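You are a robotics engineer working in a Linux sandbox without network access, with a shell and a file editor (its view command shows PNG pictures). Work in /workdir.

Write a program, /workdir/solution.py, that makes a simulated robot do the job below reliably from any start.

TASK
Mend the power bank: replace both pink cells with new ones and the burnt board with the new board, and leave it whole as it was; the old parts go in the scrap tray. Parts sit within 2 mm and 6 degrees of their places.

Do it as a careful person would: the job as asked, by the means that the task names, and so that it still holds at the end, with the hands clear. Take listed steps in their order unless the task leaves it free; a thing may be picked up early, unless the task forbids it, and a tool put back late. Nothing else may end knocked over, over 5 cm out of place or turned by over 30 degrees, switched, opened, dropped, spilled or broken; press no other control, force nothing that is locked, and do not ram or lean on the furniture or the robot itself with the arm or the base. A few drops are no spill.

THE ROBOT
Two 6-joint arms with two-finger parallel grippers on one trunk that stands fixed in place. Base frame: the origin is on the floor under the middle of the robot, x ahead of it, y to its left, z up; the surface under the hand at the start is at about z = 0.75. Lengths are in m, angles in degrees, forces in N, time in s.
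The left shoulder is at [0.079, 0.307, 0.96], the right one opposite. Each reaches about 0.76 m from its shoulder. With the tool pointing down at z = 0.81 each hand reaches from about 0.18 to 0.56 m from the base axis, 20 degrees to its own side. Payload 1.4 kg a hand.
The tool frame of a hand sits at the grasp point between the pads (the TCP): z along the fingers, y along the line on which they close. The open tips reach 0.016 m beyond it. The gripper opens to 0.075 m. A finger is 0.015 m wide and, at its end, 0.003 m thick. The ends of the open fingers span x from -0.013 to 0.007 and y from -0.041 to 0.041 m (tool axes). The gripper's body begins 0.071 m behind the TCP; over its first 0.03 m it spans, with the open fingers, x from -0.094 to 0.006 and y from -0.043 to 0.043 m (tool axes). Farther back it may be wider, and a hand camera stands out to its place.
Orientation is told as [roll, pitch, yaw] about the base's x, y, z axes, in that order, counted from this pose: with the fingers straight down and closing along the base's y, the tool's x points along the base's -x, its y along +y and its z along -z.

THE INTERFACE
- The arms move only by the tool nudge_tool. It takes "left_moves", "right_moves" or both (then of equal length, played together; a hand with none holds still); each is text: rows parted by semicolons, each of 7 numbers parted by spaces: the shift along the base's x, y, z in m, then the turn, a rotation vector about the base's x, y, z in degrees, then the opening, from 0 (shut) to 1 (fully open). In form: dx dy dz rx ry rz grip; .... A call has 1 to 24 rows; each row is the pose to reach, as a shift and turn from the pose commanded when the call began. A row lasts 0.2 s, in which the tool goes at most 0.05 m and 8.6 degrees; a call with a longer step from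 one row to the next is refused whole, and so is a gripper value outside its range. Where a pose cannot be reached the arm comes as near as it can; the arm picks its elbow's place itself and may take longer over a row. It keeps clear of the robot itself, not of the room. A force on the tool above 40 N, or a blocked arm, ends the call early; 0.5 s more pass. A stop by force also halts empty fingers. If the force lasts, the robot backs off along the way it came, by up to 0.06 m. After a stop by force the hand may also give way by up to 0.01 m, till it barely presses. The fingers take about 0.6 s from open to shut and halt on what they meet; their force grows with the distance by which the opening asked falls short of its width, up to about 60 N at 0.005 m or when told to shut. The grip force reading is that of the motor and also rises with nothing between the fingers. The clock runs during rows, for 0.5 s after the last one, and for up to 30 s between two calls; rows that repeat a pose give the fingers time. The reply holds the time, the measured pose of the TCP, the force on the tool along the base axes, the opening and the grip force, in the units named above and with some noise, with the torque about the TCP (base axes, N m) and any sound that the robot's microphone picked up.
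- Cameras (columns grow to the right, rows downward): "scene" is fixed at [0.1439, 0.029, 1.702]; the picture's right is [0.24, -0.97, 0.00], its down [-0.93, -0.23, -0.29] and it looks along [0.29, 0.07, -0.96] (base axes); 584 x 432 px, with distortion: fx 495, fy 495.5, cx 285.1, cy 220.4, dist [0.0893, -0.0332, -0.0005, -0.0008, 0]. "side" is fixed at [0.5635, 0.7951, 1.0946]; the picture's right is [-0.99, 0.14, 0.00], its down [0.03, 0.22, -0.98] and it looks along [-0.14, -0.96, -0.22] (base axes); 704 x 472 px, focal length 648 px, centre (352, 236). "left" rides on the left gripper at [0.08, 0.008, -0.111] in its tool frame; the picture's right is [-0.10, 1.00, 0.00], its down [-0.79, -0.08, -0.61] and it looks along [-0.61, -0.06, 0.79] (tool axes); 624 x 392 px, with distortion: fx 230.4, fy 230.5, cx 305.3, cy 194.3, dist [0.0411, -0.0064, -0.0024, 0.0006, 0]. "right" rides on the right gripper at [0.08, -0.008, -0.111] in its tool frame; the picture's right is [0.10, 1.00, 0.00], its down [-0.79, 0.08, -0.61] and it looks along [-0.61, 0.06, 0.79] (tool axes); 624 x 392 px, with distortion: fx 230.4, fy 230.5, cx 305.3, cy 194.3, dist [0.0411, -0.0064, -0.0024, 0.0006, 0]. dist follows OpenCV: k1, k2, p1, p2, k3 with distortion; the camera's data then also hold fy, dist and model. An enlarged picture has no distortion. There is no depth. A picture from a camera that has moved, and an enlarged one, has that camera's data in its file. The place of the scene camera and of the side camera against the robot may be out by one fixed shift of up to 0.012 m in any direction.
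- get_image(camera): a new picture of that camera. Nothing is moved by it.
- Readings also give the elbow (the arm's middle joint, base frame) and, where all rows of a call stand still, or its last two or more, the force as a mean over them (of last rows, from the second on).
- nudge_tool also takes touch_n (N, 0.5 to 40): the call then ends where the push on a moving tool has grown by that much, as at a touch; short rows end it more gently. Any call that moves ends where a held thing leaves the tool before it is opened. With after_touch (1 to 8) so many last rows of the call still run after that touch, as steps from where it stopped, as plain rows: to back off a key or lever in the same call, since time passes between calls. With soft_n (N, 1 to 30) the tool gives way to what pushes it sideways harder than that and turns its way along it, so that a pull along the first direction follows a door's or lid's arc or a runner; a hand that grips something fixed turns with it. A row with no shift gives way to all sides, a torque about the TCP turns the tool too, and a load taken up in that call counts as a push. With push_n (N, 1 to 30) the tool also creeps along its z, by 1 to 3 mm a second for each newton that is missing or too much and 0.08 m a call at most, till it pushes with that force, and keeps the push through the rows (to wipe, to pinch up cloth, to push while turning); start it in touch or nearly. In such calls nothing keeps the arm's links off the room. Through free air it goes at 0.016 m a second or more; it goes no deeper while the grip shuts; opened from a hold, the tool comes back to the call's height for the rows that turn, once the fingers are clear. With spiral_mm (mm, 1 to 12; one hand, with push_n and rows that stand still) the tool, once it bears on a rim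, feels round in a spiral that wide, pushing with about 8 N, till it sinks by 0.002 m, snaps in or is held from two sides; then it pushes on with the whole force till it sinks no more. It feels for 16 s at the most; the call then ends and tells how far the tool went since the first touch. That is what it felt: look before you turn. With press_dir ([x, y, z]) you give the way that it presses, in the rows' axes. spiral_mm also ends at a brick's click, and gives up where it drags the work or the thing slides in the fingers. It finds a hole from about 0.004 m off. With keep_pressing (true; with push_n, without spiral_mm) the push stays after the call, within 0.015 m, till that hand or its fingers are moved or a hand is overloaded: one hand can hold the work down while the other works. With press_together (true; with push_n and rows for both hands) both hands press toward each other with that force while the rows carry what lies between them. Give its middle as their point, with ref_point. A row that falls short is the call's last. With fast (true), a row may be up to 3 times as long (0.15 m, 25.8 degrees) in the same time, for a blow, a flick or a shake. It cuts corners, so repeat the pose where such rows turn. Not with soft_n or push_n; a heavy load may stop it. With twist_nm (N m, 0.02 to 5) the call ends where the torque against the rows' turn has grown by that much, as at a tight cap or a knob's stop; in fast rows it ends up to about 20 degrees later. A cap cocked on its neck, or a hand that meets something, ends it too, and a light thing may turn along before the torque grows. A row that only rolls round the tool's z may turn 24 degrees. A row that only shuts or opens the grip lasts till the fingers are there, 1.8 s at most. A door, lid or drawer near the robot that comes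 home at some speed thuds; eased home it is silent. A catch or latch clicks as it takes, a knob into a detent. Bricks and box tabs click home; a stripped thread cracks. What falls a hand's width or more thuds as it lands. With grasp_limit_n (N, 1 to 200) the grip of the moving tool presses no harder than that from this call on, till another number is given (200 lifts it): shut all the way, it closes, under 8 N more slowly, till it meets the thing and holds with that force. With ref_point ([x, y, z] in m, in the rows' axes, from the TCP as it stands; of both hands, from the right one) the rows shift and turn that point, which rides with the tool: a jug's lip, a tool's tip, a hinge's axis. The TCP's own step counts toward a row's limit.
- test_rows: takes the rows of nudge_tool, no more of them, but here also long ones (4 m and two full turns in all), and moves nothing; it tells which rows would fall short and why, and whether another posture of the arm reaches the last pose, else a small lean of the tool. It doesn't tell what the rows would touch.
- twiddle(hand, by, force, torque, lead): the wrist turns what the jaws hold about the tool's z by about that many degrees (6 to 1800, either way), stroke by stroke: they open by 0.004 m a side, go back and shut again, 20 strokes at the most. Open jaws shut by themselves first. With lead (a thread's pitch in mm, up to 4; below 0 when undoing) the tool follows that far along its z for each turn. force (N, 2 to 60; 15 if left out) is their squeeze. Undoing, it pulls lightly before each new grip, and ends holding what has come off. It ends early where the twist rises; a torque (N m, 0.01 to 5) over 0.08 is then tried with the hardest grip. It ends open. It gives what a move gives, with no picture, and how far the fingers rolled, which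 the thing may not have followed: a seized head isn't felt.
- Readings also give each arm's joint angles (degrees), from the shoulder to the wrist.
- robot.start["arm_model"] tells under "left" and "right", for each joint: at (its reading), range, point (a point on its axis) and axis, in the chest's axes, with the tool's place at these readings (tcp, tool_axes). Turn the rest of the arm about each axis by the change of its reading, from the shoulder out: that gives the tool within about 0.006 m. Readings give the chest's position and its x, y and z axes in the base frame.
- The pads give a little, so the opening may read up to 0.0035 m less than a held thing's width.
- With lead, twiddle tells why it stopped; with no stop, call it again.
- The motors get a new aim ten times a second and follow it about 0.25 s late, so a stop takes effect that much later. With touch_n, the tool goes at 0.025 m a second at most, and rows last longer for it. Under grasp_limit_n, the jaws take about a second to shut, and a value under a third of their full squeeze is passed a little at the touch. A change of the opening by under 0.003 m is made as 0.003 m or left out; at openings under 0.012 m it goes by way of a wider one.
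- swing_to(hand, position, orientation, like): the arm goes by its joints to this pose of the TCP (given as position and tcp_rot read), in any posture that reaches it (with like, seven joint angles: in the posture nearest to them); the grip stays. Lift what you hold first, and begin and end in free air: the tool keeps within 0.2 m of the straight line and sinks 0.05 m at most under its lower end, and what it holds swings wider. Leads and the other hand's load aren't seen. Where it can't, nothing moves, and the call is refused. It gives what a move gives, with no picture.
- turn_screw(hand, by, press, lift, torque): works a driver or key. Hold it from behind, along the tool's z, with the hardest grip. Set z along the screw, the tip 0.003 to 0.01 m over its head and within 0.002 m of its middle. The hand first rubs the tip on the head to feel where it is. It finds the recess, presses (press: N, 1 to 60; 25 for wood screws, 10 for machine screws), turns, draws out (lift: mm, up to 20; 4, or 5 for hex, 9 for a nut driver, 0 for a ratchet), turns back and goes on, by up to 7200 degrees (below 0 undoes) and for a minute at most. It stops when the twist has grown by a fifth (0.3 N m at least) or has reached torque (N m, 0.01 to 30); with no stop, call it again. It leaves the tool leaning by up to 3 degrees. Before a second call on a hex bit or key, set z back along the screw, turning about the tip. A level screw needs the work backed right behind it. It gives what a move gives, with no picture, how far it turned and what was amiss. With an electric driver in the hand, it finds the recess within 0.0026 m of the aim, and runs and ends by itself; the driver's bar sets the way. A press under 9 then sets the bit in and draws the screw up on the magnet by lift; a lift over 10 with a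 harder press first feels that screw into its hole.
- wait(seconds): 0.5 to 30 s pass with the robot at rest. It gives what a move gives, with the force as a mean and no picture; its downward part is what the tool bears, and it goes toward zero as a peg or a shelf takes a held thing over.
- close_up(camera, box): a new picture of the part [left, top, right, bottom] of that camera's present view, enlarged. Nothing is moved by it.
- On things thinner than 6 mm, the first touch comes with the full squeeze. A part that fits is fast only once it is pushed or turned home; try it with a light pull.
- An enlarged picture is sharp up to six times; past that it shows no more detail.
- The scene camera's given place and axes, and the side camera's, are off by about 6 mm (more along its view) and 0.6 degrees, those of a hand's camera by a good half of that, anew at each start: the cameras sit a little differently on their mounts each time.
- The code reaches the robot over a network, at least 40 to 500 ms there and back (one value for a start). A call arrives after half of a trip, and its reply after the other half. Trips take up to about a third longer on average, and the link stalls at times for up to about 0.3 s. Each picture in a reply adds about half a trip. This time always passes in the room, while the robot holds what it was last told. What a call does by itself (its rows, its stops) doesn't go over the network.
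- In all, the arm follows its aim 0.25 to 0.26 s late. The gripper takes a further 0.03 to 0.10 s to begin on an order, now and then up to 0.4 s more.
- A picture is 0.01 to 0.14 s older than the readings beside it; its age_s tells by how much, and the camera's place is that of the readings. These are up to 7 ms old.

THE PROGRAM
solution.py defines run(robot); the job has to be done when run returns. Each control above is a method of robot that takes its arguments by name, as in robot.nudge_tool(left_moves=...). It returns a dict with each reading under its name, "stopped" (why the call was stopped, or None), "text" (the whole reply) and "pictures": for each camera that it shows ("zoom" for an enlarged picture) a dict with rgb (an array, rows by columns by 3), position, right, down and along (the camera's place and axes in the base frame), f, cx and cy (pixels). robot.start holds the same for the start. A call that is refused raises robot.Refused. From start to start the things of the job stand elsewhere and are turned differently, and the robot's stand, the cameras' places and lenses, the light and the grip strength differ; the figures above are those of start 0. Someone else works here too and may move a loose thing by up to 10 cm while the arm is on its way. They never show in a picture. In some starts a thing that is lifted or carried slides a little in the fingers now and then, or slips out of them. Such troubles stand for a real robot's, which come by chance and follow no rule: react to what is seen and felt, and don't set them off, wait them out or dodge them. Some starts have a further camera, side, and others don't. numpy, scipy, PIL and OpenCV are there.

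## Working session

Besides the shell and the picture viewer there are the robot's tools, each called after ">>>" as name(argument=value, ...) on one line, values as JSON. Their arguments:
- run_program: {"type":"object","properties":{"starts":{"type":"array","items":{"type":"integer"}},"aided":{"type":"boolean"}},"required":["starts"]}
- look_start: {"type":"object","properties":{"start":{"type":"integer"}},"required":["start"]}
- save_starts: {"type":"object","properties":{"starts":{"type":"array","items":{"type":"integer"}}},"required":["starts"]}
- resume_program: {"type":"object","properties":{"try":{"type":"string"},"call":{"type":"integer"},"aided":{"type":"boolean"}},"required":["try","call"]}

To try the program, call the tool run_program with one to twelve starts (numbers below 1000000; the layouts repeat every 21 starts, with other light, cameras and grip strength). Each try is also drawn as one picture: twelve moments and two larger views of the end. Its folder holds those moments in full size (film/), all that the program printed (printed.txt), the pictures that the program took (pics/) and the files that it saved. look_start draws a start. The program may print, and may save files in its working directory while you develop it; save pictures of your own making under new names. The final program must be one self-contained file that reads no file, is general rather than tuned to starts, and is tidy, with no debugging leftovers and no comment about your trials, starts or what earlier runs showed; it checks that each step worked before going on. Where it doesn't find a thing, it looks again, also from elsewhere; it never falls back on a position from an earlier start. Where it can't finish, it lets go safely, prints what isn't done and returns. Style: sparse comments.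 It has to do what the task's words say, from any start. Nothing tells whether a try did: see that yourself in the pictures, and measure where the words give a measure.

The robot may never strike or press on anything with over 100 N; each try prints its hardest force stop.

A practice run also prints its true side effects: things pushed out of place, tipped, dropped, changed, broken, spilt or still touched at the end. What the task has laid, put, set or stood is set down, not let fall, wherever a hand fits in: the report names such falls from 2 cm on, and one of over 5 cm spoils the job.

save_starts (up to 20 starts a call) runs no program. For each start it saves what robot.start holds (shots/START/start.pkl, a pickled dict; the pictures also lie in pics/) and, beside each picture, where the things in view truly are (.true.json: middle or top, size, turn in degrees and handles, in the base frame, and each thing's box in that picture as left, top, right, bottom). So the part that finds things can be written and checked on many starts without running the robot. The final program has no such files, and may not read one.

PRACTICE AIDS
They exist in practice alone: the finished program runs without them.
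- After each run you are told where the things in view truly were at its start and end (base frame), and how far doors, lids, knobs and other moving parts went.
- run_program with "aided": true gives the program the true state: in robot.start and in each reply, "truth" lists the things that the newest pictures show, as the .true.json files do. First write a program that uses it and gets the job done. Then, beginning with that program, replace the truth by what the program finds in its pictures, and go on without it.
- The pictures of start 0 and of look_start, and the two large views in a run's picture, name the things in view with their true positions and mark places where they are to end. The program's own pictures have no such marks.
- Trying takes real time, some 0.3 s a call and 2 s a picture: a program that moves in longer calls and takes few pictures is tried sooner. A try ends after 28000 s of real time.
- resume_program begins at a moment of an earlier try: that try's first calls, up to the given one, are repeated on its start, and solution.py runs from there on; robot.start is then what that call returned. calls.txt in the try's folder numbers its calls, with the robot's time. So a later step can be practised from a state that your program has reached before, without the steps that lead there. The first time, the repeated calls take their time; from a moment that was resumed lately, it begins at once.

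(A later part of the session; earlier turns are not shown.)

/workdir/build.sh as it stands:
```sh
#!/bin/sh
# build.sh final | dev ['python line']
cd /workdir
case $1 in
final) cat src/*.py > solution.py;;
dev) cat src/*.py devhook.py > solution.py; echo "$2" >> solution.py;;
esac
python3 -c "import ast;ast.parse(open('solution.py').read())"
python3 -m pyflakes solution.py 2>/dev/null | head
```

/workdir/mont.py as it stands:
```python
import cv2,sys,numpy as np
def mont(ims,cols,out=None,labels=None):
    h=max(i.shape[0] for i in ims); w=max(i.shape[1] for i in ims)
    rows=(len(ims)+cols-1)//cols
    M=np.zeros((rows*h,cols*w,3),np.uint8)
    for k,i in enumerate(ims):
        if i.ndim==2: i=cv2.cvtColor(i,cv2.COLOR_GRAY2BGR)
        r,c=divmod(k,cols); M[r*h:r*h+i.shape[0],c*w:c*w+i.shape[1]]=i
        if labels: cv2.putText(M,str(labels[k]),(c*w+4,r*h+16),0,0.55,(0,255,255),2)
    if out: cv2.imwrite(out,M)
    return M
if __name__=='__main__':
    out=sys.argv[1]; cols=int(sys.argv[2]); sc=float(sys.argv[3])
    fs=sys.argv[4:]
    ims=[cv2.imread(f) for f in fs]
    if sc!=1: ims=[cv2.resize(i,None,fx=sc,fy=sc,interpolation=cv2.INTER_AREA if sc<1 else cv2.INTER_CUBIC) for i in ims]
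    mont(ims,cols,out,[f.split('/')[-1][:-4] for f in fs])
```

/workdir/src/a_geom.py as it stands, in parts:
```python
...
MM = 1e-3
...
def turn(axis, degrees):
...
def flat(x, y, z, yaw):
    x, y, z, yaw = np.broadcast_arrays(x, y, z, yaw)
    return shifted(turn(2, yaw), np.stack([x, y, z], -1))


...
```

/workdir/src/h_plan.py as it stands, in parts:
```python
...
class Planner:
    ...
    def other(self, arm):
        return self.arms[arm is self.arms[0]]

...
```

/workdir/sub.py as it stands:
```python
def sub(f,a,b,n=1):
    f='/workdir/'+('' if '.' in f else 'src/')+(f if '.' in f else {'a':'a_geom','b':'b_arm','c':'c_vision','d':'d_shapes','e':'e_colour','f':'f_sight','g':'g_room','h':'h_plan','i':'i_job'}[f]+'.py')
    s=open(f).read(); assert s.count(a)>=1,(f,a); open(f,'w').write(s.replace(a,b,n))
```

>>> run_program(starts=[0,13,14,17,19,8], aided=true)

```text
start 0: the program crashed; ended at 11 s after 11 calls; force stops 0; side effects: none; picture: runs/040_start0/film.png
truly, at the start (base frame, m): power bank case middle [0.455, -0.157, 0.763], turned -107.0 degrees; new board middle [0.521, 0.118, 0.766], turned -146.0 degrees; new green cell middle [0.629, 0.052, 0.759], turned 116.0 degrees; new green cell middle [0.519, -0.003, 0.759], turned 127.0 degrees; white power bank lid middle [0.46, -0.144, 0.768], turned -107.0 degrees; burnt board middle [0.471, -0.108, 0.763], turned -107.0 degrees; scrap tray top [0.368, -0.04, 0.754], turned -66.0 degrees; large water bottle middle [0.366, -0.395, 0.907], turned -95.0 degrees; red scrap tray middle [0.368, -0.04, 0.765], turned -66.0 degrees; clear swing hood middle [0.474, -0.575, 0.943], turned to -0.0 degrees (shut 0.0, open 72.0); white glue spreader middle [0.629, -0.29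, 0.753], turned -127.0 degrees; blue swing-hood box middle [0.482, -0.583, 0.912], turned -135.0 degrees; tall black gift box lid middle [0.563, -0.543, 0.946], turned -135.0 degrees; tall black gift box middle [0.563, -0.543, 0.92], turned -135.0 degrees; warmer switch middle [0.637, -0.051, 0.783], slid to -0.0 (shut 0.0, open 0.016); white spares tray middle [0.547, 0.15, 0.756], turned -146.0 degrees
truly, at the end (base frame, m): power bank case middle [0.455, -0.157, 0.763], turned -107.0 degrees; new board middle [0.521, 0.118, 0.766], turned -146.0 degrees; new green cell middle [0.629, 0.052, 0.759], turned 116.0 degrees; new green cell middle [0.519, -0.003, 0.759], turned 127.0 degrees; white power bank lid middle [0.46, -0.144, 0.768], turned -107.0 degrees; burnt board middle [0.471, -0.108, 0.763], turned -107.0 degrees; scrap tray top [0.368, -0.04, 0.754], turned -66.0 degrees; blue bottle cap middle [0.366, -0.395, 1.061], turned -95.0 degrees; large water bottle middle [0.366, -0.395, 0.907], turned -95.0 degrees; clear swing hood middle [0.474, -0.575, 0.943], turned to -0.0 degrees (shut 0.0, open 72.0); blue swing-hood box middle [0.482, -0.583, 0.912], turned -135.0 degrees; tall black gift box lid middle [0.563, -0.543, 0.946], turned -135.0 degrees; white lotion bottle cap middle [0.482, -0.68, 1.048], turned -108.0 degrees; steel wristwatch middle [0.35, -0.685, 0.899], turned -107.0 degrees; tall black gift box middle [0.563, -0.543, 0.92], turned -135.0 degrees; pink lip care carton middle [0.533, -0.621, 0.932], turned -115.0 degrees
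truly, parts that move: clear swing hood turns from 0 (shut) to 72 (open) degrees: -0 at the start, -0 to -0 on the way, -0 at the end; warmer switch slides from 0 (shut) to 16 (open) mm: -0 at the start, -0 to -0 on the way, -0 at the end
                                                                                           ~~~~~~~~~^^^^^^^
  File "solution.py", line 915, in reversals
    return [turn(2, 180)] + [flat(sum(x) * MM, sum(y) * MM, 0, 180)] * (abs(sum(x)) > 20)
                            ~~~~~~~~~~~~~~~~~~~~~~~~~~~~~~~~~~~~~~~~~^~~~~~~~~~~~~~~~~~~~
TypeError: can't multiply sequence by non-int of type 'numpy.bool'

Traceback (most recent call last):
  File "solution.py", line 2306, in run
    report(job)
    ~~~~~~^^^^^
  File "solution.py", line 2293, in report
    t = true_of(th); T = job.sight.where(th)
  File "solution.py", line 2226, in true_of
    p = DEV["job"].sight.where(th)[:3, 3]; ts = true(NAMES.get(th.name, th.name))
        ~~~~~~~~~~~~~~~~~~~~~~^^^^
  File "solution.py", line 1015, in where
    return self.where(thing.base) @ thing.offset
           ~~~~~~~~~~^^^^^^^^^^^^
  File "solution.py", line 1016, in where
    return self.estimate.value[thing]
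           ~~~~~~~~~~~~~~~~~~~^^^^^^^
KeyError: <<run_path>.Thing object at 0x7f08c6bff620>

start 13: the program crashed; ended at 13 s after 11 calls; force stops 0; side effects: none; picture: runs/040_start13/film.png
truly, at the start (base frame, m): power bank case middle [0.503, -0.114, 0.763], turned -154.0 degrees; new board middle [0.487, 0.141, 0.766], turned -142.0 degrees; new green cell middle [0.556, 0.063, 0.759], turned 62.0 degrees; new green cell middle [0.582, 0.296, 0.759], turned -47.0 degrees; white power bank lid middle [0.516, -0.108, 0.768], turned -154.0 degrees; burnt board middle [0.549, -0.092, 0.763], turned -154.0 degrees; scrap tray top [0.354, -0.037, 0.754], turned 50.0 degrees; large water bottle middle [0.366, -0.325, 0.907], turned -95.0 degrees; blue bottle cap middle [0.366, -0.325, 1.061], turned -95.0 degrees; red scrap tray middle [0.354, -0.037, 0.765], turned 50.0 degrees; clear swing hood middle [0.473, -0.505, 0.943], turned to -0.0 degrees (shut 0.0, open 72.0); blue swing-hood box middle [0.482, -0.512, 0.912], turned -135.0 degrees; tall black gift box lid middle [0.563, -0.472, 0.946], turned -135.0 degrees; tall black gift box middle [0.563, -0.472, 0.92], turned -135.0 degrees; white glue spreader middle [0.629, -0.22, 0.753], turned -127.0 degrees; white spares tray middle [0.511, 0.174, 0.756], turned -142.0 degrees
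truly, at the end (base frame, m): power bank case middle [0.503, -0.114, 0.763], turned -154.0 degrees; new board middle [0.487, 0.141, 0.766], turned -142.0 degrees; new green cell middle [0.556, 0.063, 0.759], turned 62.0 degrees; new green cell middle [0.582, 0.296, 0.759], turned -47.0 degrees; white power bank lid middle [0.516, -0.108, 0.768], turned -154.0 degrees; burnt board middle [0.549, -0.092, 0.763], turned -154.0 degrees; scrap tray top [0.354, -0.037, 0.754], turned 50.0 degrees; blue bottle cap middle [0.366, -0.325, 1.061], turned -95.0 degrees; large water bottle middle [0.366, -0.325, 0.907], turned -95.0 degrees; clear swing hood middle [0.473, -0.505, 0.943], turned to -0.0 degrees (shut 0.0, open 72.0); white lotion bottle cap middle [0.482, -0.609, 1.048], turned -108.0 degrees; blue swing-hood box middle [0.482, -0.512, 0.912], turned -135.0 degrees; steel wristwatch middle [0.35, -0.615, 0.899], turned -107.0 degrees; tall black gift box lid middle [0.563, -0.472, 0.946], turned -135.0 degrees; white lotion bottle middle [0.482, -0.609, 0.968], turned -108.0 degrees; watch bracelet end middle [0.381, -0.624, 0.897], turned to -0.0 degrees (shut 0.0, open 100.0)
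truly, parts that move: clear swing hood turns from 0 (shut) to 72 (open) degrees: -0 at the start, -0 to -0 on the way, -0 at the end; watch bracelet end turns from 0 (shut) to 100 (open) degrees: -0 at the start, -0 to -0 on the way, -0 at the end
                                                                                           ~~~~~~~~~^^^^^^^
  File "solution.py", line 915, in reversals
    return [turn(2, 180)] + [flat(sum(x) * MM, sum(y) * MM, 0, 180)] * (abs(sum(x)) > 20)
                            ~~~~~~~~~~~~~~~~~~~~~~~~~~~~~~~~~~~~~~~~~^~~~~~~~~~~~~~~~~~~~
TypeError: can't multiply sequence by non-int of type 'numpy.bool'

Traceback (most recent call last):
  File "solution.py", line 2306, in run
    report(job)
    ~~~~~~^^^^^
  File "solution.py", line 2293, in report
    t = true_of(th); T = job.sight.where(th)
  File "solution.py", line 2226, in true_of
    p = DEV["job"].sight.where(th)[:3, 3]; ts = true(NAMES.get(th.name, th.name))
        ~~~~~~~~~~~~~~~~~~~~~~^^^^
  File "solution.py", line 1015, in where
    return self.where(thing.base) @ thing.offset
           ~~~~~~~~~~^^^^^^^^^^^^
  File "solution.py", line 1016, in where
    return self.estimate.value[thing]
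           ~~~~~~~~~~~~~~~~~~~^^^^^^^
KeyError: <<run_path>.Thing object at 0x7f8f5b797620>

start 14: the program crashed; ended at 17 s after 11 calls; force stops 0; side effects: none; picture: runs/040_start14/film.png
truly, at the start (base frame, m): power bank case middle [0.486, -0.126, 0.763], turned -108.0 degrees; new board middle [0.356, 0.023, 0.766], turned -88.0 degrees; new green cell middle [0.253, -0.158, 0.759], turned -65.0 degrees; new green cell middle [0.32, -0.055, 0.759], turned 174.0 degrees; white power bank lid middle [0.49, -0.112, 0.768], turned -108.0 degrees; scrap tray top [0.305, -0.265, 0.754], turned -90.0 degrees; white spares tray middle [0.343, 0.062, 0.756], turned -88.0 degrees; blue bottle cap middle [0.538, -0.421, 1.061], turned -50.0 degrees; red scrap tray middle [0.305, -0.265, 0.765], turned -90.0 degrees; large water bottle middle [0.538, -0.421, 0.907], turned -50.0 degrees; warmer switch middle [0.487, 0.014, 0.783], slid to -0.0 (shut 0.0, open 0.016); screen warmer middle [0.57, 0.08, 0.785], turned -90.0 degrees; blue opening pick middle [0.489, 0.235, 0.75], turned -81.0 degrees; blue opening pick middle [0.529, 0.236, 0.75], turned -100.0 degrees; clear beaker middle [0.495, 0.355, 0.853], turned -90.0 degrees; blue opening pick middle [0.569, 0.236, 0.75], turned -95.0 degrees
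truly, at the end (base frame, m): power bank case middle [0.486, -0.126, 0.763], turned -108.0 degrees; new board middle [0.356, 0.023, 0.766], turned -88.0 degrees; new green cell middle [0.253, -0.158, 0.759], turned -65.0 degrees; new green cell middle [0.32, -0.055, 0.759], turned 174.0 degrees; white power bank lid middle [0.49, -0.112, 0.768], turned -108.0 degrees; scrap tray top [0.305, -0.265, 0.754], turned -90.0 degrees; blue bottle cap middle [0.538, -0.421, 1.061], turned -50.0 degrees; clear beaker middle [0.495, 0.355, 0.853], turned -90.0 degrees; antistatic brush middle [0.418, 0.449, 0.804], turned -86.0 degrees; large water bottle middle [0.538, -0.421, 0.907], turned -50.0 degrees; red scrap tray middle [0.305, -0.265, 0.765], turned -90.0 degrees; water-damaged green board middle [0.505, 0.495, 0.802], turned -86.0 degrees; grey tool pot middle [0.6, 0.34, 0.84], turned -90.0 degrees
truly, parts that move: warmer switch slides from 0 (shut) to 16 (open) mm: -0 at the start, -0 to -0 on the way, -0 at the end
                                                                                           ~~~~~~~~~^^^^^^^
  File "solution.py", line 915, in reversals
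    return [turn(2, 180)] + [flat(sum(x) * MM, sum(y) * MM, 0, 180)] * (abs(sum(x)) > 20)
                            ~~~~~~~~~~~~~~~~~~~~~~~~~~~~~~~~~~~~~~~~~^~~~~~~~~~~~~~~~~~~~
TypeError: can't multiply sequence by non-int of type 'numpy.bool'

Traceback (most recent call last):
  File "solution.py", line 2306, in run
    report(job)
    ~~~~~~^^^^^
  File "solution.py", line 2293, in report
    t = true_of(th); T = job.sight.where(th)
  File "solution.py", line 2226, in true_of
    p = DEV["job"].sight.where(th)[:3, 3]; ts = true(NAMES.get(th.name, th.name))
        ~~~~~~~~~~~~~~~~~~~~~~^^^^
  File "solution.py", line 1015, in where
    return self.where(thing.base) @ thing.offset
           ~~~~~~~~~~^^^^^^^^^^^^
  File "solution.py", line 1016, in where
    return self.estimate.value[thing]
           ~~~~~~~~~~~~~~~~~~~^^^^^^^
KeyError: <<run_path>.Thing object at 0x7f6307e07620>

start 17: the program crashed; ended at 13 s after 11 calls; force stops 0; side effects: none; picture: runs/040_start17/film.png
truly, at the start (base frame, m): power bank case middle [0.55, 0.118, 0.763], turned -47.0 degrees; new board middle [0.489, 0.03, 0.766], turned -45.0 degrees; new green cell middle [0.342, 0.031, 0.759], turned -42.0 degrees; new green cell middle [0.675, 0.042, 0.759], turned -68.0 degrees; white power bank lid middle [0.541, 0.128, 0.768], turned -47.0 degrees; burnt board middle [0.516, 0.155, 0.763], turned -47.0 degrees; scrap tray top [0.638, -0.13, 0.754], turned -57.0 degrees; kitchen scale tare button middle [0.176, 0.523, 0.819], slid to -0.0 (shut 0.0, open 0.002); water-damaged green board middle [0.289, 0.495, 0.802], turned -41.0 degrees; antistatic brush middle [0.26, 0.401, 0.804], turned -41.0 degrees; kitchen scale middle [0.198, 0.622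, 0.809], turned -45.0 degrees; clear beaker middle [0.382, 0.389, 0.853], turned -45.0 degrees; bath start key middle [0.428, 0.533, 0.85], slid to -0.0 (shut 0.0, open 0.002); bath lid middle [0.465, 0.607, 0.915], turned to -0.0 degrees (shut 0.0, open 105.0); grey tool pot middle [0.467, 0.453, 0.84], turned -45.0 degrees; ultrasonic bath middle [0.461, 0.603, 0.855], turned -45.0 degrees
truly, at the end (base frame, m): power bank case middle [0.55, 0.118, 0.763], turned -47.0 degrees; new board middle [0.489, 0.03, 0.766], turned -45.0 degrees; new green cell middle [0.342, 0.031, 0.759], turned -42.0 degrees; new green cell middle [0.675, 0.042, 0.759], turned -68.0 degrees; white power bank lid middle [0.541, 0.128, 0.768], turned -47.0 degrees; burnt board middle [0.516, 0.155, 0.763], turned -47.0 degrees; scrap tray top [0.638, -0.13, 0.754], turned -57.0 degrees; clear beaker middle [0.382, 0.389, 0.853], turned -45.0 degrees; antistatic brush middle [0.26, 0.401, 0.804], turned -41.0 degrees; water-damaged green board middle [0.289, 0.495, 0.802], turned -41.0 degrees; kitchen scale tare button middle [0.176, 0.523, 0.819], slid to -0.0 (shut 0.0, open 0.002); grey tool pot middle [0.467, 0.453, 0.84], turned -45.0 degrees; bath start key middle [0.428, 0.533, 0.85], slid to -0.0 (shut 0.0, open 0.002); bath lid middle [0.465, 0.607, 0.915], turned to -0.0 degrees (shut 0.0, open 105.0); kitchen scale middle [0.198, 0.622, 0.809], turned -45.0 degrees; blue opening pick middle [0.462, 0.3, 0.75], turned -36.0 degrees
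truly, parts that move: kitchen scale tare button slides from 0 (shut) to 2 (open) mm: -0 at the start, -0 to -0 on the way, -0 at the end; bath start key slides from 0 (shut) to 2 (open) mm: -0 at the start, -0 to -0 on the way, -0 at the end; bath lid turns from 0 (shut) to 105 (open) degrees: -0 at the start, -0 to -0 on the way, -0 at the end
                                                                                           ~~~~~~~~~^^^^^^^
  File "solution.py", line 915, in reversals
    return [turn(2, 180)] + [flat(sum(x) * MM, sum(y) * MM, 0, 180)] * (abs(sum(x)) > 20)
                            ~~~~~~~~~~~~~~~~~~~~~~~~~~~~~~~~~~~~~~~~~^~~~~~~~~~~~~~~~~~~~
TypeError: can't multiply sequence by non-int of type 'numpy.bool'

Traceback (most recent call last):
  File "solution.py", line 2306, in run
    report(job)
    ~~~~~~^^^^^
  File "solution.py", line 2293, in report
    t = true_of(th); T = job.sight.where(th)
  File "solution.py", line 2226, in true_of
    p = DEV["job"].sight.where(th)[:3, 3]; ts = true(NAMES.get(th.name, th.name))
        ~~~~~~~~~~~~~~~~~~~~~~^^^^
  File "solution.py", line 1015, in where
    return self.where(thing.base) @ thing.offset
           ~~~~~~~~~~^^^^^^^^^^^^
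  File "solution.py", line 1016, in where
    return self.estimate.value[thing]
           ~~~~~~~~~~~~~~~~~~~^^^^^^^
KeyError: <<run_path>.Thing object at 0x7f742cf97620>

start 19: the program crashed; ended at 12 s after 11 calls; force stops 0; side effects: none; picture: runs/040_start19/film.png
truly, at the start (base frame, m): power bank case middle [0.45, -0.155, 0.763], turned -103.0 degrees; new board middle [0.282, 0.0, 0.766], turned -115.0 degrees; new green cell middle [0.338, -0.097, 0.759], turned 164.0 degrees; new green cell middle [0.302, 0.243, 0.759], turned -30.0 degrees; white power bank lid middle [0.453, -0.141, 0.768], turned -103.0 degrees; scrap tray top [0.305, -0.215, 0.754], turned -90.0 degrees; white spares tray middle [0.289, 0.041, 0.756], turned -115.0 degrees; red scrap tray middle [0.305, -0.215, 0.765], turned -90.0 degrees; blue bottle cap middle [0.538, -0.371, 1.061], turned -50.0 degrees; large water bottle middle [0.538, -0.371, 0.907], turned -50.0 degrees; warmer switch middle [0.487, 0.064, 0.783], slid to -0.0 (shut 0.0, open 0.016); screen warmer middle [0.57, 0.13, 0.785], turned -90.0 degrees; blue opening pick middle [0.489, 0.285, 0.75], turned -81.0 degrees; blue opening pick middle [0.529, 0.286, 0.75], turned -100.0 degrees
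truly, at the end (base frame, m): power bank case middle [0.45, -0.155, 0.763], turned -103.0 degrees; new board middle [0.282, 0.0, 0.766], turned -115.0 degrees; new green cell middle [0.338, -0.097, 0.759], turned 164.0 degrees; new green cell middle [0.302, 0.243, 0.759], turned -30.0 degrees; white power bank lid middle [0.453, -0.141, 0.768], turned -103.0 degrees; scrap tray top [0.305, -0.215, 0.754], turned -90.0 degrees; blue bottle cap middle [0.538, -0.371, 1.061], turned -50.0 degrees; large water bottle middle [0.538, -0.371, 0.907], turned -50.0 degrees; clear beaker middle [0.495, 0.405, 0.853], turned -90.0 degrees; antistatic brush middle [0.418, 0.499, 0.804], turned -86.0 degrees; red scrap tray middle [0.305, -0.215, 0.765], turned -90.0 degrees; blue opening pick middle [0.489, 0.285, 0.75], turned -81.0 degrees; grey tool pot middle [0.6, 0.39, 0.84], turned -90.0 degrees
truly, parts that move: warmer switch slides from 0 (shut) to 16 (open) mm: -0 at the start, -0 to -0 on the way, -0 at the end
                                                                                           ~~~~~~~~~^^^^^^^
  File "solution.py", line 915, in reversals
    return [turn(2, 180)] + [flat(sum(x) * MM, sum(y) * MM, 0, 180)] * (abs(sum(x)) > 20)
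                            ~~~~~~~~~~~~~~~~~~~~~~~~~~~~~~~~~~~~~~~~~^~~~~~~~~~~~~~~~~~~~
TypeError: can't multiply sequence by non-int of type 'numpy.bool'

Traceback (most recent call last):
  File "solution.py", line 2306, in run
    report(job)
    ~~~~~~^^^^^
  File "solution.py", line 2293, in report
    t = true_of(th); T = job.sight.where(th)
  File "solution.py", line 2226, in true_of
    p = DEV["job"].sight.where(th)[:3, 3]; ts = true(NAMES.get(th.name, th.name))
        ~~~~~~~~~~~~~~~~~~~~~~^^^^
  File "solution.py", line 1015, in where
    return self.where(thing.base) @ thing.offset
           ~~~~~~~~~~^^^^^^^^^^^^
  File "solution.py", line 1016, in where
    return self.estimate.value[thing]
           ~~~~~~~~~~~~~~~~~~~^^^^^^^
KeyError: <<run_path>.Thing object at 0x7f10dc397620>

start 8: the program crashed; ended at 13 s after 13 calls; force stops 0; side effects: none; picture: runs/040_start8/film.png
truly, at the start (base frame, m): power bank case middle [0.383, -0.085, 0.763], turned -144.0 degrees; new board middle [0.375, 0.048, 0.766], turned -90.0 degrees; new green cell middle [0.482, 0.102, 0.759], turned -25.0 degrees; new green cell middle [0.402, 0.265, 0.759], turned 160.0 degrees; white power bank lid middle [0.395, -0.076, 0.768], turned -144.0 degrees; burnt board middle [0.425, -0.055, 0.763], turned -144.0 degrees; scrap tray top [0.535, -0.17, 0.754], turned -172.0 degrees; white spares tray middle [0.363, 0.088, 0.756], turned -90.0 degrees; red scrap tray middle [0.535, -0.17, 0.765], turned -172.0 degrees; warmer switch middle [0.587, 0.064, 0.783], slid to -0.0 (shut 0.0, open 0.016); blue bottle cap middle [0.638, -0.371, 1.061], turned -50.0 degrees; large water bottle middle [0.638, -0.371, 0.907], turned -50.0 degrees
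truly, at the end (base frame, m): power bank case middle [0.383, -0.085, 0.763], turned -144.0 degrees; new board middle [0.375, 0.048, 0.766], turned -90.0 degrees; new green cell middle [0.482, 0.102, 0.759], turned -25.0 degrees; new green cell middle [0.402, 0.265, 0.759], turned 160.0 degrees; white power bank lid middle [0.395, -0.076, 0.768], turned -144.0 degrees; burnt board middle [0.425, -0.055, 0.763], turned -144.0 degrees; scrap tray top [0.535, -0.17, 0.754], turned -172.0 degrees; blue bottle cap middle [0.638, -0.371, 1.061], turned -50.0 degrees; antistatic brush middle [0.518, 0.499, 0.804], turned -86.0 degrees; large water bottle middle [0.638, -0.371, 0.907], turned -50.0 degrees; clear beaker middle [0.595, 0.405, 0.853], turned -90.0 degrees
truly, parts that move: warmer switch slides from 0 (shut) to 16 (open) mm: -0 at the start, -0 to -0 on the way, -0 at the end
                                                                                           ~~~~~~~~~^^^^^^^
  File "solution.py", line 915, in reversals
    return [turn(2, 180)] + [flat(sum(x) * MM, sum(y) * MM, 0, 180)] * (abs(sum(x)) > 20)
                            ~~~~~~~~~~~~~~~~~~~~~~~~~~~~~~~~~~~~~~~~~^~~~~~~~~~~~~~~~~~~~
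TypeError: can't multiply sequence by non-int of type 'numpy.bool'

Traceback (most recent call last):
  File "solution.py", line 2306, in run
    report(job)
    ~~~~~~^^^^^
  File "solution.py", line 2293, in report
    t = true_of(th); T = job.sight.where(th)
  File "solution.py", line 2226, in true_of
    p = DEV["job"].sight.where(th)[:3, 3]; ts = true(NAMES.get(th.name, th.name))
        ~~~~~~~~~~~~~~~~~~~~~~^^^^
  File "solution.py", line 1015, in where
    return self.where(thing.base) @ thing.offset
           ~~~~~~~~~~^^^^^^^^^^^^
  File "solution.py", line 1016, in where
    return self.estimate.value[thing]
           ~~~~~~~~~~~~~~~~~~~^^^^^^^
KeyError: <<run_path>.Thing object at 0x7f97ce60f620>
```

```bash
cd /workdir && cat > p1.py <<'EOF'
from sub import sub
sub('e','''    return [turn(2, 180)] + [flat(sum(x) * MM, sum(y) * MM, 0, 180)] * (abs(sum(x)) > 20)
''','''    return [turn(2, 180)] + ([flat(sum(x) * MM, sum(y) * MM, 0, 180)] if abs(sum(x)) > 20 else [])
''')
sub('f','if other is not thing and not other.lost and not (other.seat and thing is self.case):','if other is not thing and not (other.base or other).lost and not (other.seat and thing is self.case):')
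EOF
python3 p1.py && ./build.sh dev 'DEV["keep"]=1'; rm -rf runs/040_*
```

```text
(no output)
```

>>> run_program(starts=[14], aided=true)

```text
start 14: the program ran to its end; ended at 1315 s after 717 calls; force stops 0; side effects: none; picture: runs/041_start14/film.png
truly, at the start (base frame, m): power bank case middle [0.486, -0.126, 0.763], turned -108.0 degrees; new board middle [0.356, 0.023, 0.766], turned -88.0 degrees; new green cell middle [0.253, -0.158, 0.759], turned -65.0 degrees; new green cell middle [0.32, -0.055, 0.759], turned 174.0 degrees; white power bank lid middle [0.49, -0.112, 0.768], turned -108.0 degrees; scrap tray top [0.305, -0.265, 0.754], turned -90.0 degrees; white spares tray middle [0.343, 0.062, 0.756], turned -88.0 degrees; blue bottle cap middle [0.538, -0.421, 1.061], turned -50.0 degrees; red scrap tray middle [0.305, -0.265, 0.765], turned -90.0 degrees; large water bottle middle [0.538, -0.421, 0.907], turned -50.0 degrees; warmer switch middle [0.487, 0.014, 0.783], slid to -0.0 (shut 0.0, open 0.016); screen warmer middle [0.57, 0.08, 0.785], turned -90.0 degrees; blue opening pick middle [0.489, 0.235, 0.75], turned -81.0 degrees; blue opening pick middle [0.529, 0.236, 0.75], turned -100.0 degrees; clear beaker middle [0.495, 0.355, 0.853], turned -90.0 degrees; blue opening pick middle [0.569, 0.236, 0.75], turned -95.0 degrees
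truly, at the end (base frame, m): power bank case middle [0.478, -0.139, 0.763], turned -106.0 degrees; new board middle [0.492, -0.09, 0.763], turned -107.0 degrees; new green cell middle [0.494, -0.143, 0.763], turned -106.0 degrees; new green cell middle [0.462, -0.134, 0.763], turned -107.0 degrees; white power bank lid middle [0.482, -0.125, 0.768], turned -106.0 degrees; pink cell middle [0.281, -0.281, 0.763], turned -91.0 degrees; pink cell middle [0.32, -0.283, 0.763], turned -91.0 degrees; burnt board middle [0.346, -0.272, 0.758], turned 178.0 degrees; scrap tray top [0.308, -0.273, 0.754], turned -91.0 degrees; blue bottle cap middle [0.538, -0.421, 1.061], turned -50.0 degrees; clear beaker middle [0.495, 0.355, 0.853], turned -90.0 degrees; antistatic brush middle [0.418, 0.449, 0.804], turned -86.0 degrees; large water bottle middle [0.538, -0.421, 0.907], turned -50.0 degrees; red scrap tray middle [0.308, -0.273, 0.765], turned -91.0 degrees; water-damaged green board middle [0.505, 0.495, 0.802], turned -86.0 degrees; kitchen scale tare button middle [0.444, 0.595, 0.819], slid to -0.0 (shut 0.0, open 0.002)
truly, parts that move: warmer switch slides from 0 (shut) to 16 (open) mm: -0 at the start, -0 to -0 on the way, -0 at the end; kitchen scale tare button slides from 0 (shut) to 2 (open) mm: -0 at the start, -0 to -0 on the way, -0 at the end; bath start key slides from 0 (shut) to 2 (open) mm: -0 at the start, -0 to -0 on the way, -0 at the end
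Setback: something is in the way of the burnt board
Setback: something is in the way of the burnt board
Setback: the cell clip does not snap in
The power bank is mended.
troubles 3 calls 717 pics 175 real 992 cpu 111
```

```bash
cd /workdir && ./sm 041; grep -v "^    f[0-9]\|^    wait" runs/041_start14/log.txt | cut -c1-170 | head -60; uptime; nproc
```

```text
== runs/041_start14: 13 picks, 6 puts
237:  !! c419 something is in the way of the burnt board
270:  !! c465 something is in the way of the burnt board
364:  !! c609 the cell clip does not snap in
PICK_UP c29 power bank [right cost 0.8 B tilt -25 roll 0 last [ 400. -110.] -90]
  way right cost 0.0 top 363
  down [ 1.2 0.1 -0.6 0. -0.1 0. ] q [ 14. 40. 100. 26. 70. -61.] F [ 0.4 -0. -1.2]
  grip 0 -> 57.5
SET_DOWN c51 power bank [ 400. -110.] -90 
  way right cost 0.0 top 48
  down [ 1.4 -2.4 -0.6 -0.3 -0.2 -0.1] q [ 17. 32. 115. 25. 68. -75.] F [ 0.8 1.3 -3.1]
  press 4 [ 0. 0. -9.8 0. 0. 0. ] -> [-0. -1.1 0. -0.1 0.2 -0.1] over 13
  grip 68 -> 67.5
PULL_OUT c64 lid [left cost 3.3 A tilt -25 roll 0 mat [ 320. -140.] -90]
HOLD_CASE c64 right [57.  0.] -90 
  way right cost 0.0 top 98
  down [ 1.4 0.9 -0.7 0.1 -0.3 0. ] q [ 3. 43. 104. 30. 47. -0.] F [ 0.4 1.3 -1.6]
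  press 18  -> [-0.9 -2.2 -3.4 -0.8 -0. 0.2] over 58
  way left cost 0.0 top 363
  down [-0.6 0.6 -1.3 -0.1 -0.1 0.2] q [ 48. 57. 64. 38. 74. -45.] F [-0.1 0.3 0.5]
  grip 0 -> 57.2
  >> c100 nudge_tool  heard: pop
  way right cost 0.2 top 372
SET_DOWN c107 lid [ 320. -140.] -90 
  way left cost 0.0 top 82
  down [ 1.4 -0.5 1. 0.2 -0.1 -0.1] q [ 59. 52. 77. 28. 78. -32.] F [ 0.8 -1.5 -3.4]
  press 4 z 1.0 -> z 1.4 over 23
  grip 67 -> 67.2
PULL_OUT c120 cell clip [left cost 3.1 A tilt -30 roll 0 mat [ 480. -100.] -15]
HOLD_CASE c120 right [57.  0.] -90 
  way left cost 0.0 top 367
  way right cost 0.0 top 359
  down [-0.1 0.1 -0.7 0.3 0.4 -0.1] q [ 3. 43. 105. 30. 46. 0.] F [ 0.9 2.2 -2.7]
  press 18  -> [-1.8 -0.1 -3.7 -0.8 -0. 0.5] over 58
  way left cost 0.0 top 361
  down [-0.7 -1.7 -0.2 -0.2 -0.1 -0.1] q [ 48. 55. 70. 32. 70. -45.] F [-0.4 0.6 1.7]
  grip 0 -> 50.2
  >> c154 nudge_tool  heard: pop
  way right cost 0.1 top 371
SET_DOWN c161 cell clip [ 480. -100.] -15 
  way left cost 0.0 top 84
  down [ 1.9 -0.2 -0. -0.2 -0.4 0.1] q [ 48. 65. 53. 34. 106. 25.] F [ 0. 0. -0.3]
  press 4 z 0.0 -> z -0.3 over 28
  grip 60 -> 60.2
PULL_OUT c174 pink cell [left cost 2.2 A tilt -35 roll 0 last [ 277. -264.] -90]
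HOLD_CASE c174 right [55.  0.] -90 
  way left cost 0.0 top 366
  way right cost 0.0 top 360
  down [-1.1 0.2 -1.2 0.1 0.1 -0. ] q [ 7. 39. 105. 31. 57. 4.] F [ 0.3 0.6 -1. ]
  press 18  -> [-0.8 -1.9 -2.8 -0.6 0.5 0.1] over 53
  way left cost 0.0 top 360
  down [-0.3 0.4 0.9 -0. -0. 0.1] q [ 44. 55. 73. 26. 66. -46.] F [-0. -0.1 -0.2]
  grip 0 -> 16.7
  >> c204 nudge_tool  heard: pop
  way right cost 0.0 top 371
SET_DOWN c212 pink cell [ 277. -264.] -90 scrap tray
  way left cost 0.0 top 87
  down [ 3.1 2.1 2.1 0.4 -0.7 -0.1] q [ 67. 66. 52. 27. 78. -24.] F [ 0.2 -1.7 -3.1]
  press 4 z 15.3 -> z 15.7 over 34
  grip 27 -> 26.7
PICK_UP c229 new cell [left cost 2.0 A tilt -25 roll -10 last [ 419. -112.] -92]
  way left cost 0.8 top 84
  down [ 0.6 -0.2 1.3 -0.1 -0.2 0. ] q [64. 46. 88. 20. 80. -2.] F [ 0.1 -0.6 -1.7]
  grip 0 -> 16.7
 21:14:09 up  4:54,  0 users,  load average: 0.01, 0.08, 0.26
2
```

```bash
cd /workdir && sed -n '222,240p;262,272p;335,385p' runs/041_start14/log.txt | grep -v "^    wait" | cut -c1-150
```

```text
    f109 l m:power bank 0.74 402 [-0.5 -0. -0.6 0.1 -0.1 -0.1]
  down [ 0.8 0.4 1.1 0.3 -0.3 -0.1] q [ 42. 47. 88. 20. 65. -49.] F [ 0. -0.4 -0.8]
  grip 0 -> 42.4
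  >> c403 nudge_tool  heard: pop
  way right cost 0.0 top 371
    f110 l held:burnt board 0.60 78 [-0.4 -0.8 -0.3 -0.1 0.6 -1.5]
SET_DOWN c411 burnt board [ 329. -250.] -90 scrap tray
  way left cost 0.0 top 66
    f111 l held:burnt board 0.53 64 [ 0.4 -1.1 -0.3 0.3 0.2 -0.8]
    f112 l held:burnt board 0.53 62 [ 0.4 -1. -0.2 0.5 0. -0.7]
    f113 l m:scrap tray 0.79 114 [ 0.6 -1.5 0.4 0.4 0.1 -0.4]
    f114 l held:burnt board 0.52 69 [ 0.8 0.1 -0.8 1. 0.2 -1.5]
    f115 l held:burnt board 0.53 70 [ 1.4 -12.4 -5.8 0.9 0.3 -0.8]
    f116 l m:scrap tray 0.76 110 [ 0.4 -0.3 0.3 0.1 0.3 0. ]
  down [ 8.5 4.4 19.3 1. -2.3 0. ] q [ 62. 69. 42. 33. 76. -28.] F [ 0.9 -2.4 -6.2]
  !! c419 something is in the way of the burnt board
RECOVER c419
SET_DOWN c422 burnt board [280. -40.] -105 
  way left cost 0.0 top 77
    f126 r held:burnt board 0.18 15 [ 0.8 0.3 -1.1 -1. -0.1 0. ]
    f127 r held:burnt board 0.24 29 [ 1.6 0.3 -1.5 0.1 -0.1 1. ]
    f128 r m:scrap tray 0.83 78 [-2.1 3.3 -4. -0.5 0.4 -0.9]
    f129 r held:burnt board 0.28 28 [ 1.9 0.1 0.6 -0.3 0.1 0.2]
    f130 r held:burnt board 0.31 32 [ 7. -0.2 2.4 -0.8 1.3 -0.2]
    f131 r m:scrap tray 0.85 86 [ 0. 1.4 0.2 -0.1 0.1 0.3]
  down [ 0.4 0.2 12.2 -0.1 0.2 -0. ] q [ 9. 11. 145. -0. 97. 5.] F [ 2.3 -0.3 -6.2]
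  !! c465 something is in the way of the burnt board
RECOVER c465
SET_DOWN c468 burnt board [ 343. -273.] 179 scrap tray
    f166 l m:power bank 0.78 438 [-0.3 -0. -0. -0.1 0.2 0. ]
  down [ 0.2 -1.3 0.8 -0.5 -0.1 -0. ] q [ 46. 52. 76. 24. 66. -44.] F [ 0.9 -0.5 -1.1]
  press 6 [ 0.2 -1.5 0.8 -0.5 -0.1 -0. ] -> [-0.3 -3.2 -0.7 -0.9 -0.2 -0.1] over 38
  press 12 [-0.3 -3.2 -0.7 -0.9 -0.2 -0.1] -> [ 0. -5.7 -2.4 -1.2 -0.2 -0.3] over 77
  press 18 [ 0. -5.7 -2.4 -1.2 -0.2 -0.3] -> [-0.4 -8.8 -4.3 -1.5 -0. -0.3] over 114
  press 25 [-0.4 -8.8 -4.3 -1.5 -0. -0.3] -> [-1.3 -9.1 -5.2 -1.5 -0. -0.3] over 120
    f167 l held:cell clip 0.82 98 [ 0.3 0.8 0.4 -5.3 -0.5 1.4]
    f168 l m:power bank 0.78 446 [-2.8 0.5 0. 0.1 0.1 0.5]
    f169 l held:cell clip 0.79 97 [ 0. 0.1 -0.6 -0.2 -0.4 0.7]
    f170 l m:power bank 0.81 487 [-1.7 -0.6 -0.1 0.1 0.1 -0.2]
    f171 l held:cell clip 0.71 77 [ 0. -0.1 -0.1 -0.3 -0. 0.1]
    f172 l m:power bank 0.77 426 [-0.7 -0.6 0.1 -0. 0.2 -0.1]
  down [-0. -0.9 0.1 -0.2 0. 0. ] q [ 48. 55. 68. 34. 71. -44.] F [0.1 0.1 0.4]
  press 6 [-1.2 -1. 0.1 -0.2 0.1 0. ] -> [-2.6 -0.9 -1.2 -0.3 0.1 0.1] over 36
  press 12 [-2.6 -0.9 -1.2 -0.3 0.1 0.1] -> [-2.9 -2.7 -2.6 -0.4 0.2 -0.1] over 71
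  press 18 [-2.9 -2.7 -2.6 -0.4 0.2 -0.1] -> [-3.7 -5.2 -4.3 -0.9 0.5 -0.1] over 106
  press 25 [-3.7 -5.2 -4.3 -0.9 0.5 -0.1] -> [-3.5 -6.1 -4.6 -1.1 0.3 -0.3] over 121
    f173 l held:cell clip 0.83 93 [-0.1 0.8 0. -0.3 -0.6 1.2]
    f174 l m:power bank 0.80 493 [-2.1 5.2 0.3 0.1 0.1 -0.2]
    f175 l held:cell clip 0.81 89 [ 0.1 1. 0. -0.3 -0.5 0.9]
    f176 l m:power bank 0.81 484 [ 1.2 1.4 -0.4 0.1 0.2 0.1]
    f177 l held:cell clip 0.71 85 [ 0.8 0.8 0.2 -0.5 -0.4 0.9]
    f178 l m:power bank 0.79 448 [ 0.4 0.5 0. -0. 0.2 0.1]
  down [ 1.3 1.3 -0.3 0.1 -0.3 -0.1] q [ 47. 55. 69. 33. 71. -45.] F [ 0.3 -0.4 -1.4]
  press 6 [ 2.6 1.3 -0.2 0.1 -0.3 -0.1] -> [ 2.2 -0.2 -0.9 -0.1 -0.5 -0.1] over 36
  press 12 [ 2.2 -0.2 -0.9 -0.1 -0.5 -0.1] -> [ 2.6 -2.3 -2.3 -0.2 -0.6 -0.2] over 72
  press 18 [ 2.6 -2.3 -2.3 -0.2 -0.6 -0.2] -> [ 0.8 -3.6 -4.2 -0.7 -0.4 -0.2] over 106
  press 25 [ 0.8 -3.6 -4.2 -0.7 -0.4 -0.2] -> [ 0. -4.8 -5. -0.8 -0.5 -0.2] over 120
  !! c609 the cell clip does not snap in
   TRUE [3. 0. 0.] yaw -1 tilt 0
RECOVER c609
PUT_IN c610 cell clip clip
  way left cost 0.0 top 75
    f179 l held:cell clip 0.82 91 [-0.1 0.7 -0.2 0.4 -0. 0. ]
    f180 l m:power bank 0.83 505 [-0.7 -0.3 0.3 0.1 0.2 -0.1]
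    f181 l held:cell clip 0.83 89 [ 0.1 0.9 0.1 0.2 -0.3 0.8]
    f182 l m:power bank 0.81 474 [ 0.1 0.4 -0.6 0.1 0.2 0. ]
    f183 l held:cell clip 0.70 81 [-0. 0.7 -0.1 -0.3 -0.4 0.9]
    f184 l m:power bank 0.79 464 [-0.4 -0.4 -0.1 0. 0.1 -0. ]
    f185 l held:cell clip 0.71 85 [ 0.2 0.2 -0.3 -0.1 -0.5 0.7]
    f186 l m:power bank 0.79 442 [-0.6 -0.5 -0. -0.1 0.1 -0.1]
  down [ 0.5 0.4 1.1 0.1 -0.1 0. ] q [ 47. 54. 70. 33. 71. -45.] F [ 0.2 -0.6 -1.2]
  press 6 [ 0.5 0.4 1.1 0.1 -0.1 0. ] -> [-1.2 0. 0. -0. 0.1 0. ] over 35
  press 12 [-1.2 0. 0. -0. 0.1 0. ] -> [-1.5 -1.6 -1.5 -0.2 -0. 0. ] over 71
  >> c627 nudge_tool  heard: snap
  press 18 [-1.5 -1.6 -1.5 -0.2 -0. 0. ] -> [-3. -4.3 -4.2 -1. 0.1 -0.1] over 104
  grip 60 -> 60.2
    f187 l m:power bank 0.74 547 [ 0.8 -1.4 0. 0. 0.1 -0.2]
    f188 l m:power bank 0.77 592 [-0.2 -1.1 0.8 0. 0. -0.2]
   TRUE [0. 0. 0.] yaw 0 tilt 0
```

```bash
cd /workdir && cat fm.py; python3 fm.py 041_start14 3 0.8 166 168 172 178 186 187; sed -n '322,336p' runs/041_start14/log.txt | cut -c1-150
```

```text
import sys,cv2
from mont import mont
run=sys.argv[1]; cols=int(sys.argv[2]); sc=float(sys.argv[3]); ids=[]
for a in sys.argv[4:]:
    if '-' in a: x,y=a.split('-'); ids+=range(int(x),int(y)+1)
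    else: ids.append(int(a))
ims=[cv2.imread(f'runs/{run}/f{i:04d}.jpg') for i in ids]
mont([cv2.resize(i,(int(624*sc),int(i.shape[0]*624*sc/i.shape[1])),interpolation=cv2.INTER_AREA) for i in ims if i is not None],cols,'v/a.png')
  down [ 1. -0.3 0.8 0. -0.2 -0.1] q [ 48. 66. 51. 36. 107. 25.] F [ 0.2 -0.1 -0.5]
  grip 0 -> 50.2
    f158 l held:cell clip 0.83 86 [ 1.1 0.3 -0.6 0.2 0.3 0.1]
PUT_IN c549 cell clip clip
  way left cost 0.0 top 76
    wait
    f159 l held:cell clip 0.83 89 [ 0.6 0.2 -0. -0. -0.1 0.2]
    f160 l m:power bank 0.82 513 [ 2.7 0. 0.6 -0.1 -0. 0.3]
    f161 l held:cell clip 0.81 88 [ 0.2 -0.1 0.1 0.2 0.2 -0.3]
    f162 l m:power bank 0.81 486 [ 0.2 0.4 -0.2 -0. 0.1 0.1]
    f163 l held:cell clip 0.80 95 [ 0.2 -1.1 -0.6 -0.6 -0.3 0.6]
    f164 l m:power bank 0.80 482 [-0.4 -0.2 -0.3 -0. 0.1 -0. ]
    f165 l held:cell clip 0.75 89 [ 0.2 -1.5 -0.5 4.9 -0.2 0. ]
    f166 l m:power bank 0.78 438 [-0.3 -0. -0. -0.1 0.2 0. ]
  down [ 0.2 -1.3 0.8 -0.5 -0.1 -0. ] q [ 46. 52. 76. 24. 66. -44.] F [ 0.9 -0.5 -1.1]
```

View /workdir/v/a.png

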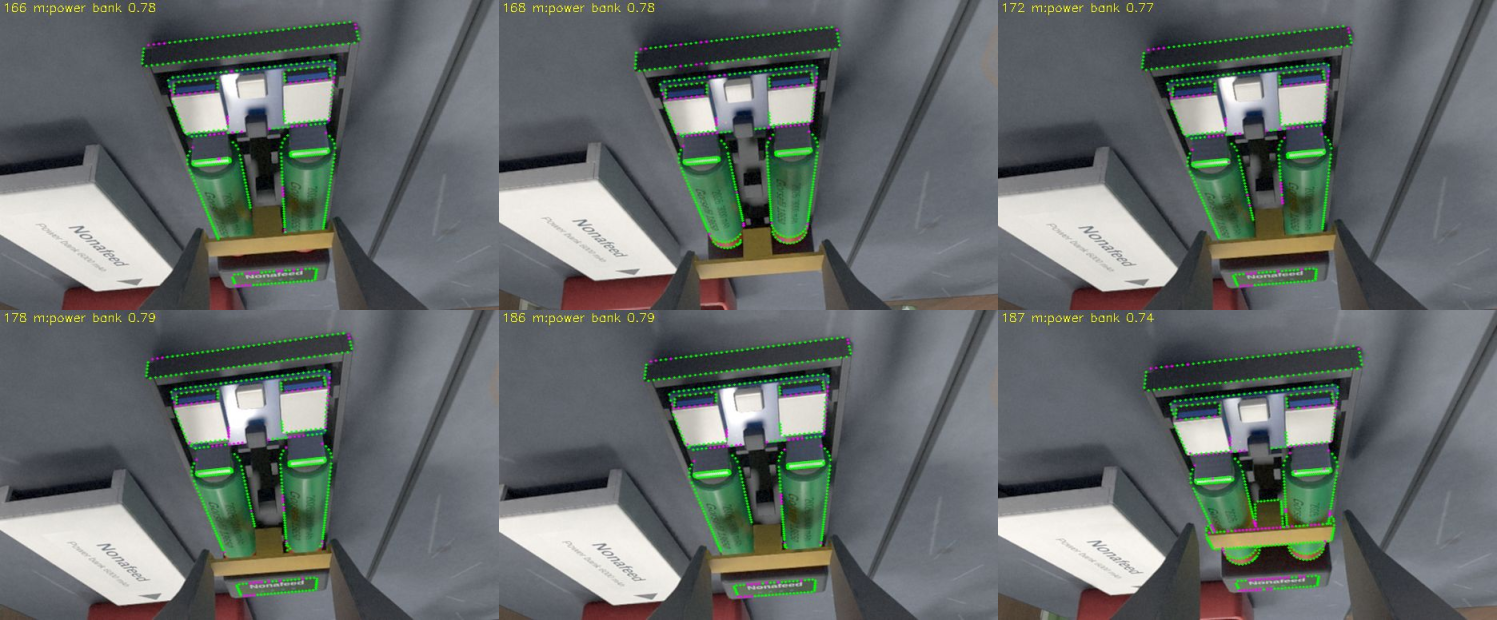

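```bash
cd /workdir && cat > t8.py <<'EOF'
import re,glob,sys,numpy as np
np.set_printoptions(precision=1,suppress=True,linewidth=170)
rows=[]
for pre in sys.argv[1:]:
  for lg in sorted(glob.glob(f'runs/{pre}_*/log.txt')):
    L=[l for l in open(lg) if not l.startswith('    ')]; part=None
    for i,l in enumerate(L):
        if re.match('[A-Z]',l): part=l.split()[-1] if l.startswith('PUT_IN') else None
        if part and l.startswith('  down'):
            v=lambda s:np.array([float(x) for x in s.split()])
            seq=[];snap=None
            for m in L[i+1:]:
                if 'heard: snap' in m: snap=len(seq)
                elif m.startswith('  press'):
                    g=re.findall(r'\[([^\]]*)\]',m); seq.append((int(m.split()[1]),v(g[0]),v(g[1]),int(m.split()[-1])))
                elif not m.startswith('  >>'): break
            if seq: rows.append((part,lg.split('/')[1],seq,snap))
for part in ('cell','board','clip','lid'):
    R=[r for r in rows if r[0]==part]; E=np.array([r[2][0][1] for r in R]); D=np.array([r[2][0][2] for r in R])
    print(part,len(R),'before: mean',E.mean(0),'sd',E.std(0),'max',np.abs(E).max(0)); print('    after 6N: mean',D.mean(0),'sd',D.std(0))
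    from collections import Counter; print('    snap at',Counter(r[2][r[3]][0] if r[3] is not None and r[3]<len(r[2]) else None for r in R))
    for r in R:
        if r[3] is None or (r[3]<len(r[2]) and r[2][r[3]][0]==25): print('     ',r[1],r[3],r[2][0][1],r[2][-1][2],[s[3] for s in r[2]])
EOF
python3 t8.py 034 036 041
```

```text
cell 38 before: mean [ 0.5  0.4  4.2  0.1 -0.1  0. ] sd [0.8 0.5 0.5 0.2 0.2 0.1] max [2.9 1.9 5.1 0.5 0.7 0.2]
    after 6N: mean [ 0.1 -0.   2.7  0.  -0.1  0. ] sd [1.  0.7 1.1 0.2 0.2 0.1]
    snap at Counter({12: 38})
board 20 before: mean [-0.1  0.4  1.   0.1 -0.   0.1] sd [0.6 0.4 0.5 0.2 0.1 0.2] max [1.1 1.1 2.6 0.3 0.4 0.4]
    after 6N: mean [-0.  -0.3  0.3 -0.   0.   0. ] sd [1.  0.7 0.6 0.2 0.2 0.2]
    snap at Counter({18: 18, None: 1, 25: 1})
      036_start30 None [ 1.1  1.1  2.6  0.2 -0.4 -0. ] [-1.7 -1.4 -2.5 -0.4 -0.4  0.1] [23, 45, 67, 93]
      036_start30 3 [-0.9 -0.4  1.   0.   0.1 -0.1] [-5.2 -2.4 -5.1 -0.5  0.8  0.1] [22, 44, 66, 89]
clip 21 before: mean [ 0.4  0.2  0.9  0.  -0.   0. ] sd [0.7 0.7 0.4 0.2 0.1 0.1] max [2.6 1.5 1.4 0.5 0.3 0.2]
    after 6N: mean [ 0.1 -0.4  0.2 -0.1  0.   0. ] sd [1.1 0.9 0.7 0.2 0.2 0.1]
    snap at Counter({18: 16, None: 3, 25: 2})
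      034_start1 3 [ 0.2  0.1  0.6  0.   0.  -0. ] [ 0.8 -6.1 -8.3 -0.8  0.2  0.1] [26, 52, 78, 105]
      034_start3 3 [ 0.4  0.6  1.4  0.2 -0.2  0. ] [ 0.1 -3.5 -2.1 -0.7 -0.1  0.1] [17, 34, 51, 68]
      041_start14 None [ 0.2 -1.5  0.8 -0.5 -0.1 -0. ] [-1.3 -9.1 -5.2 -1.5 -0.  -0.3] [38, 77, 114, 120]
      041_start14 None [-1.2 -1.   0.1 -0.2  0.1  0. ] [-3.5 -6.1 -4.6 -1.1  0.3 -0.3] [36, 71, 106, 121]
      041_start14 None [ 2.6  1.3 -0.2  0.1 -0.3 -0.1] [ 0.  -4.8 -5.  -0.8 -0.5 -0.2] [36, 72, 106, 120]
lid 18 before: mean [ 0.4  0.2 -0.1  0.  -0.1  0.1] sd [0.6 0.6 0.3 0.1 0.1 0.1] max [1.7 1.1 0.7 0.3 0.3 0.3]
    after 6N: mean [ 0.1 -0.3 -1.  -0.1 -0.1  0.1] sd [0.7 0.6 0.5 0.1 0.1 0.1]
    snap at Counter({18: 16, 12: 2})
```

```bash
cd /workdir && grep -n "^SET_DOWN.*scrap" runs/041_start14/log.txt; python3 fm.py 041_start14 3 0.8 112 113 116 127 128 131
```

```text
115:SET_DOWN c212 pink cell [ 277. -264.] -90 scrap tray
171:SET_DOWN c311 pink cell [ 320. -272.] -91 scrap tray
228:SET_DOWN c411 burnt board [ 329. -250.] -90 scrap tray
260:SET_DOWN c457 burnt board [ 345. -276.] 179 scrap tray
272:SET_DOWN c468 burnt board [ 343. -273.] 179 scrap tray
```

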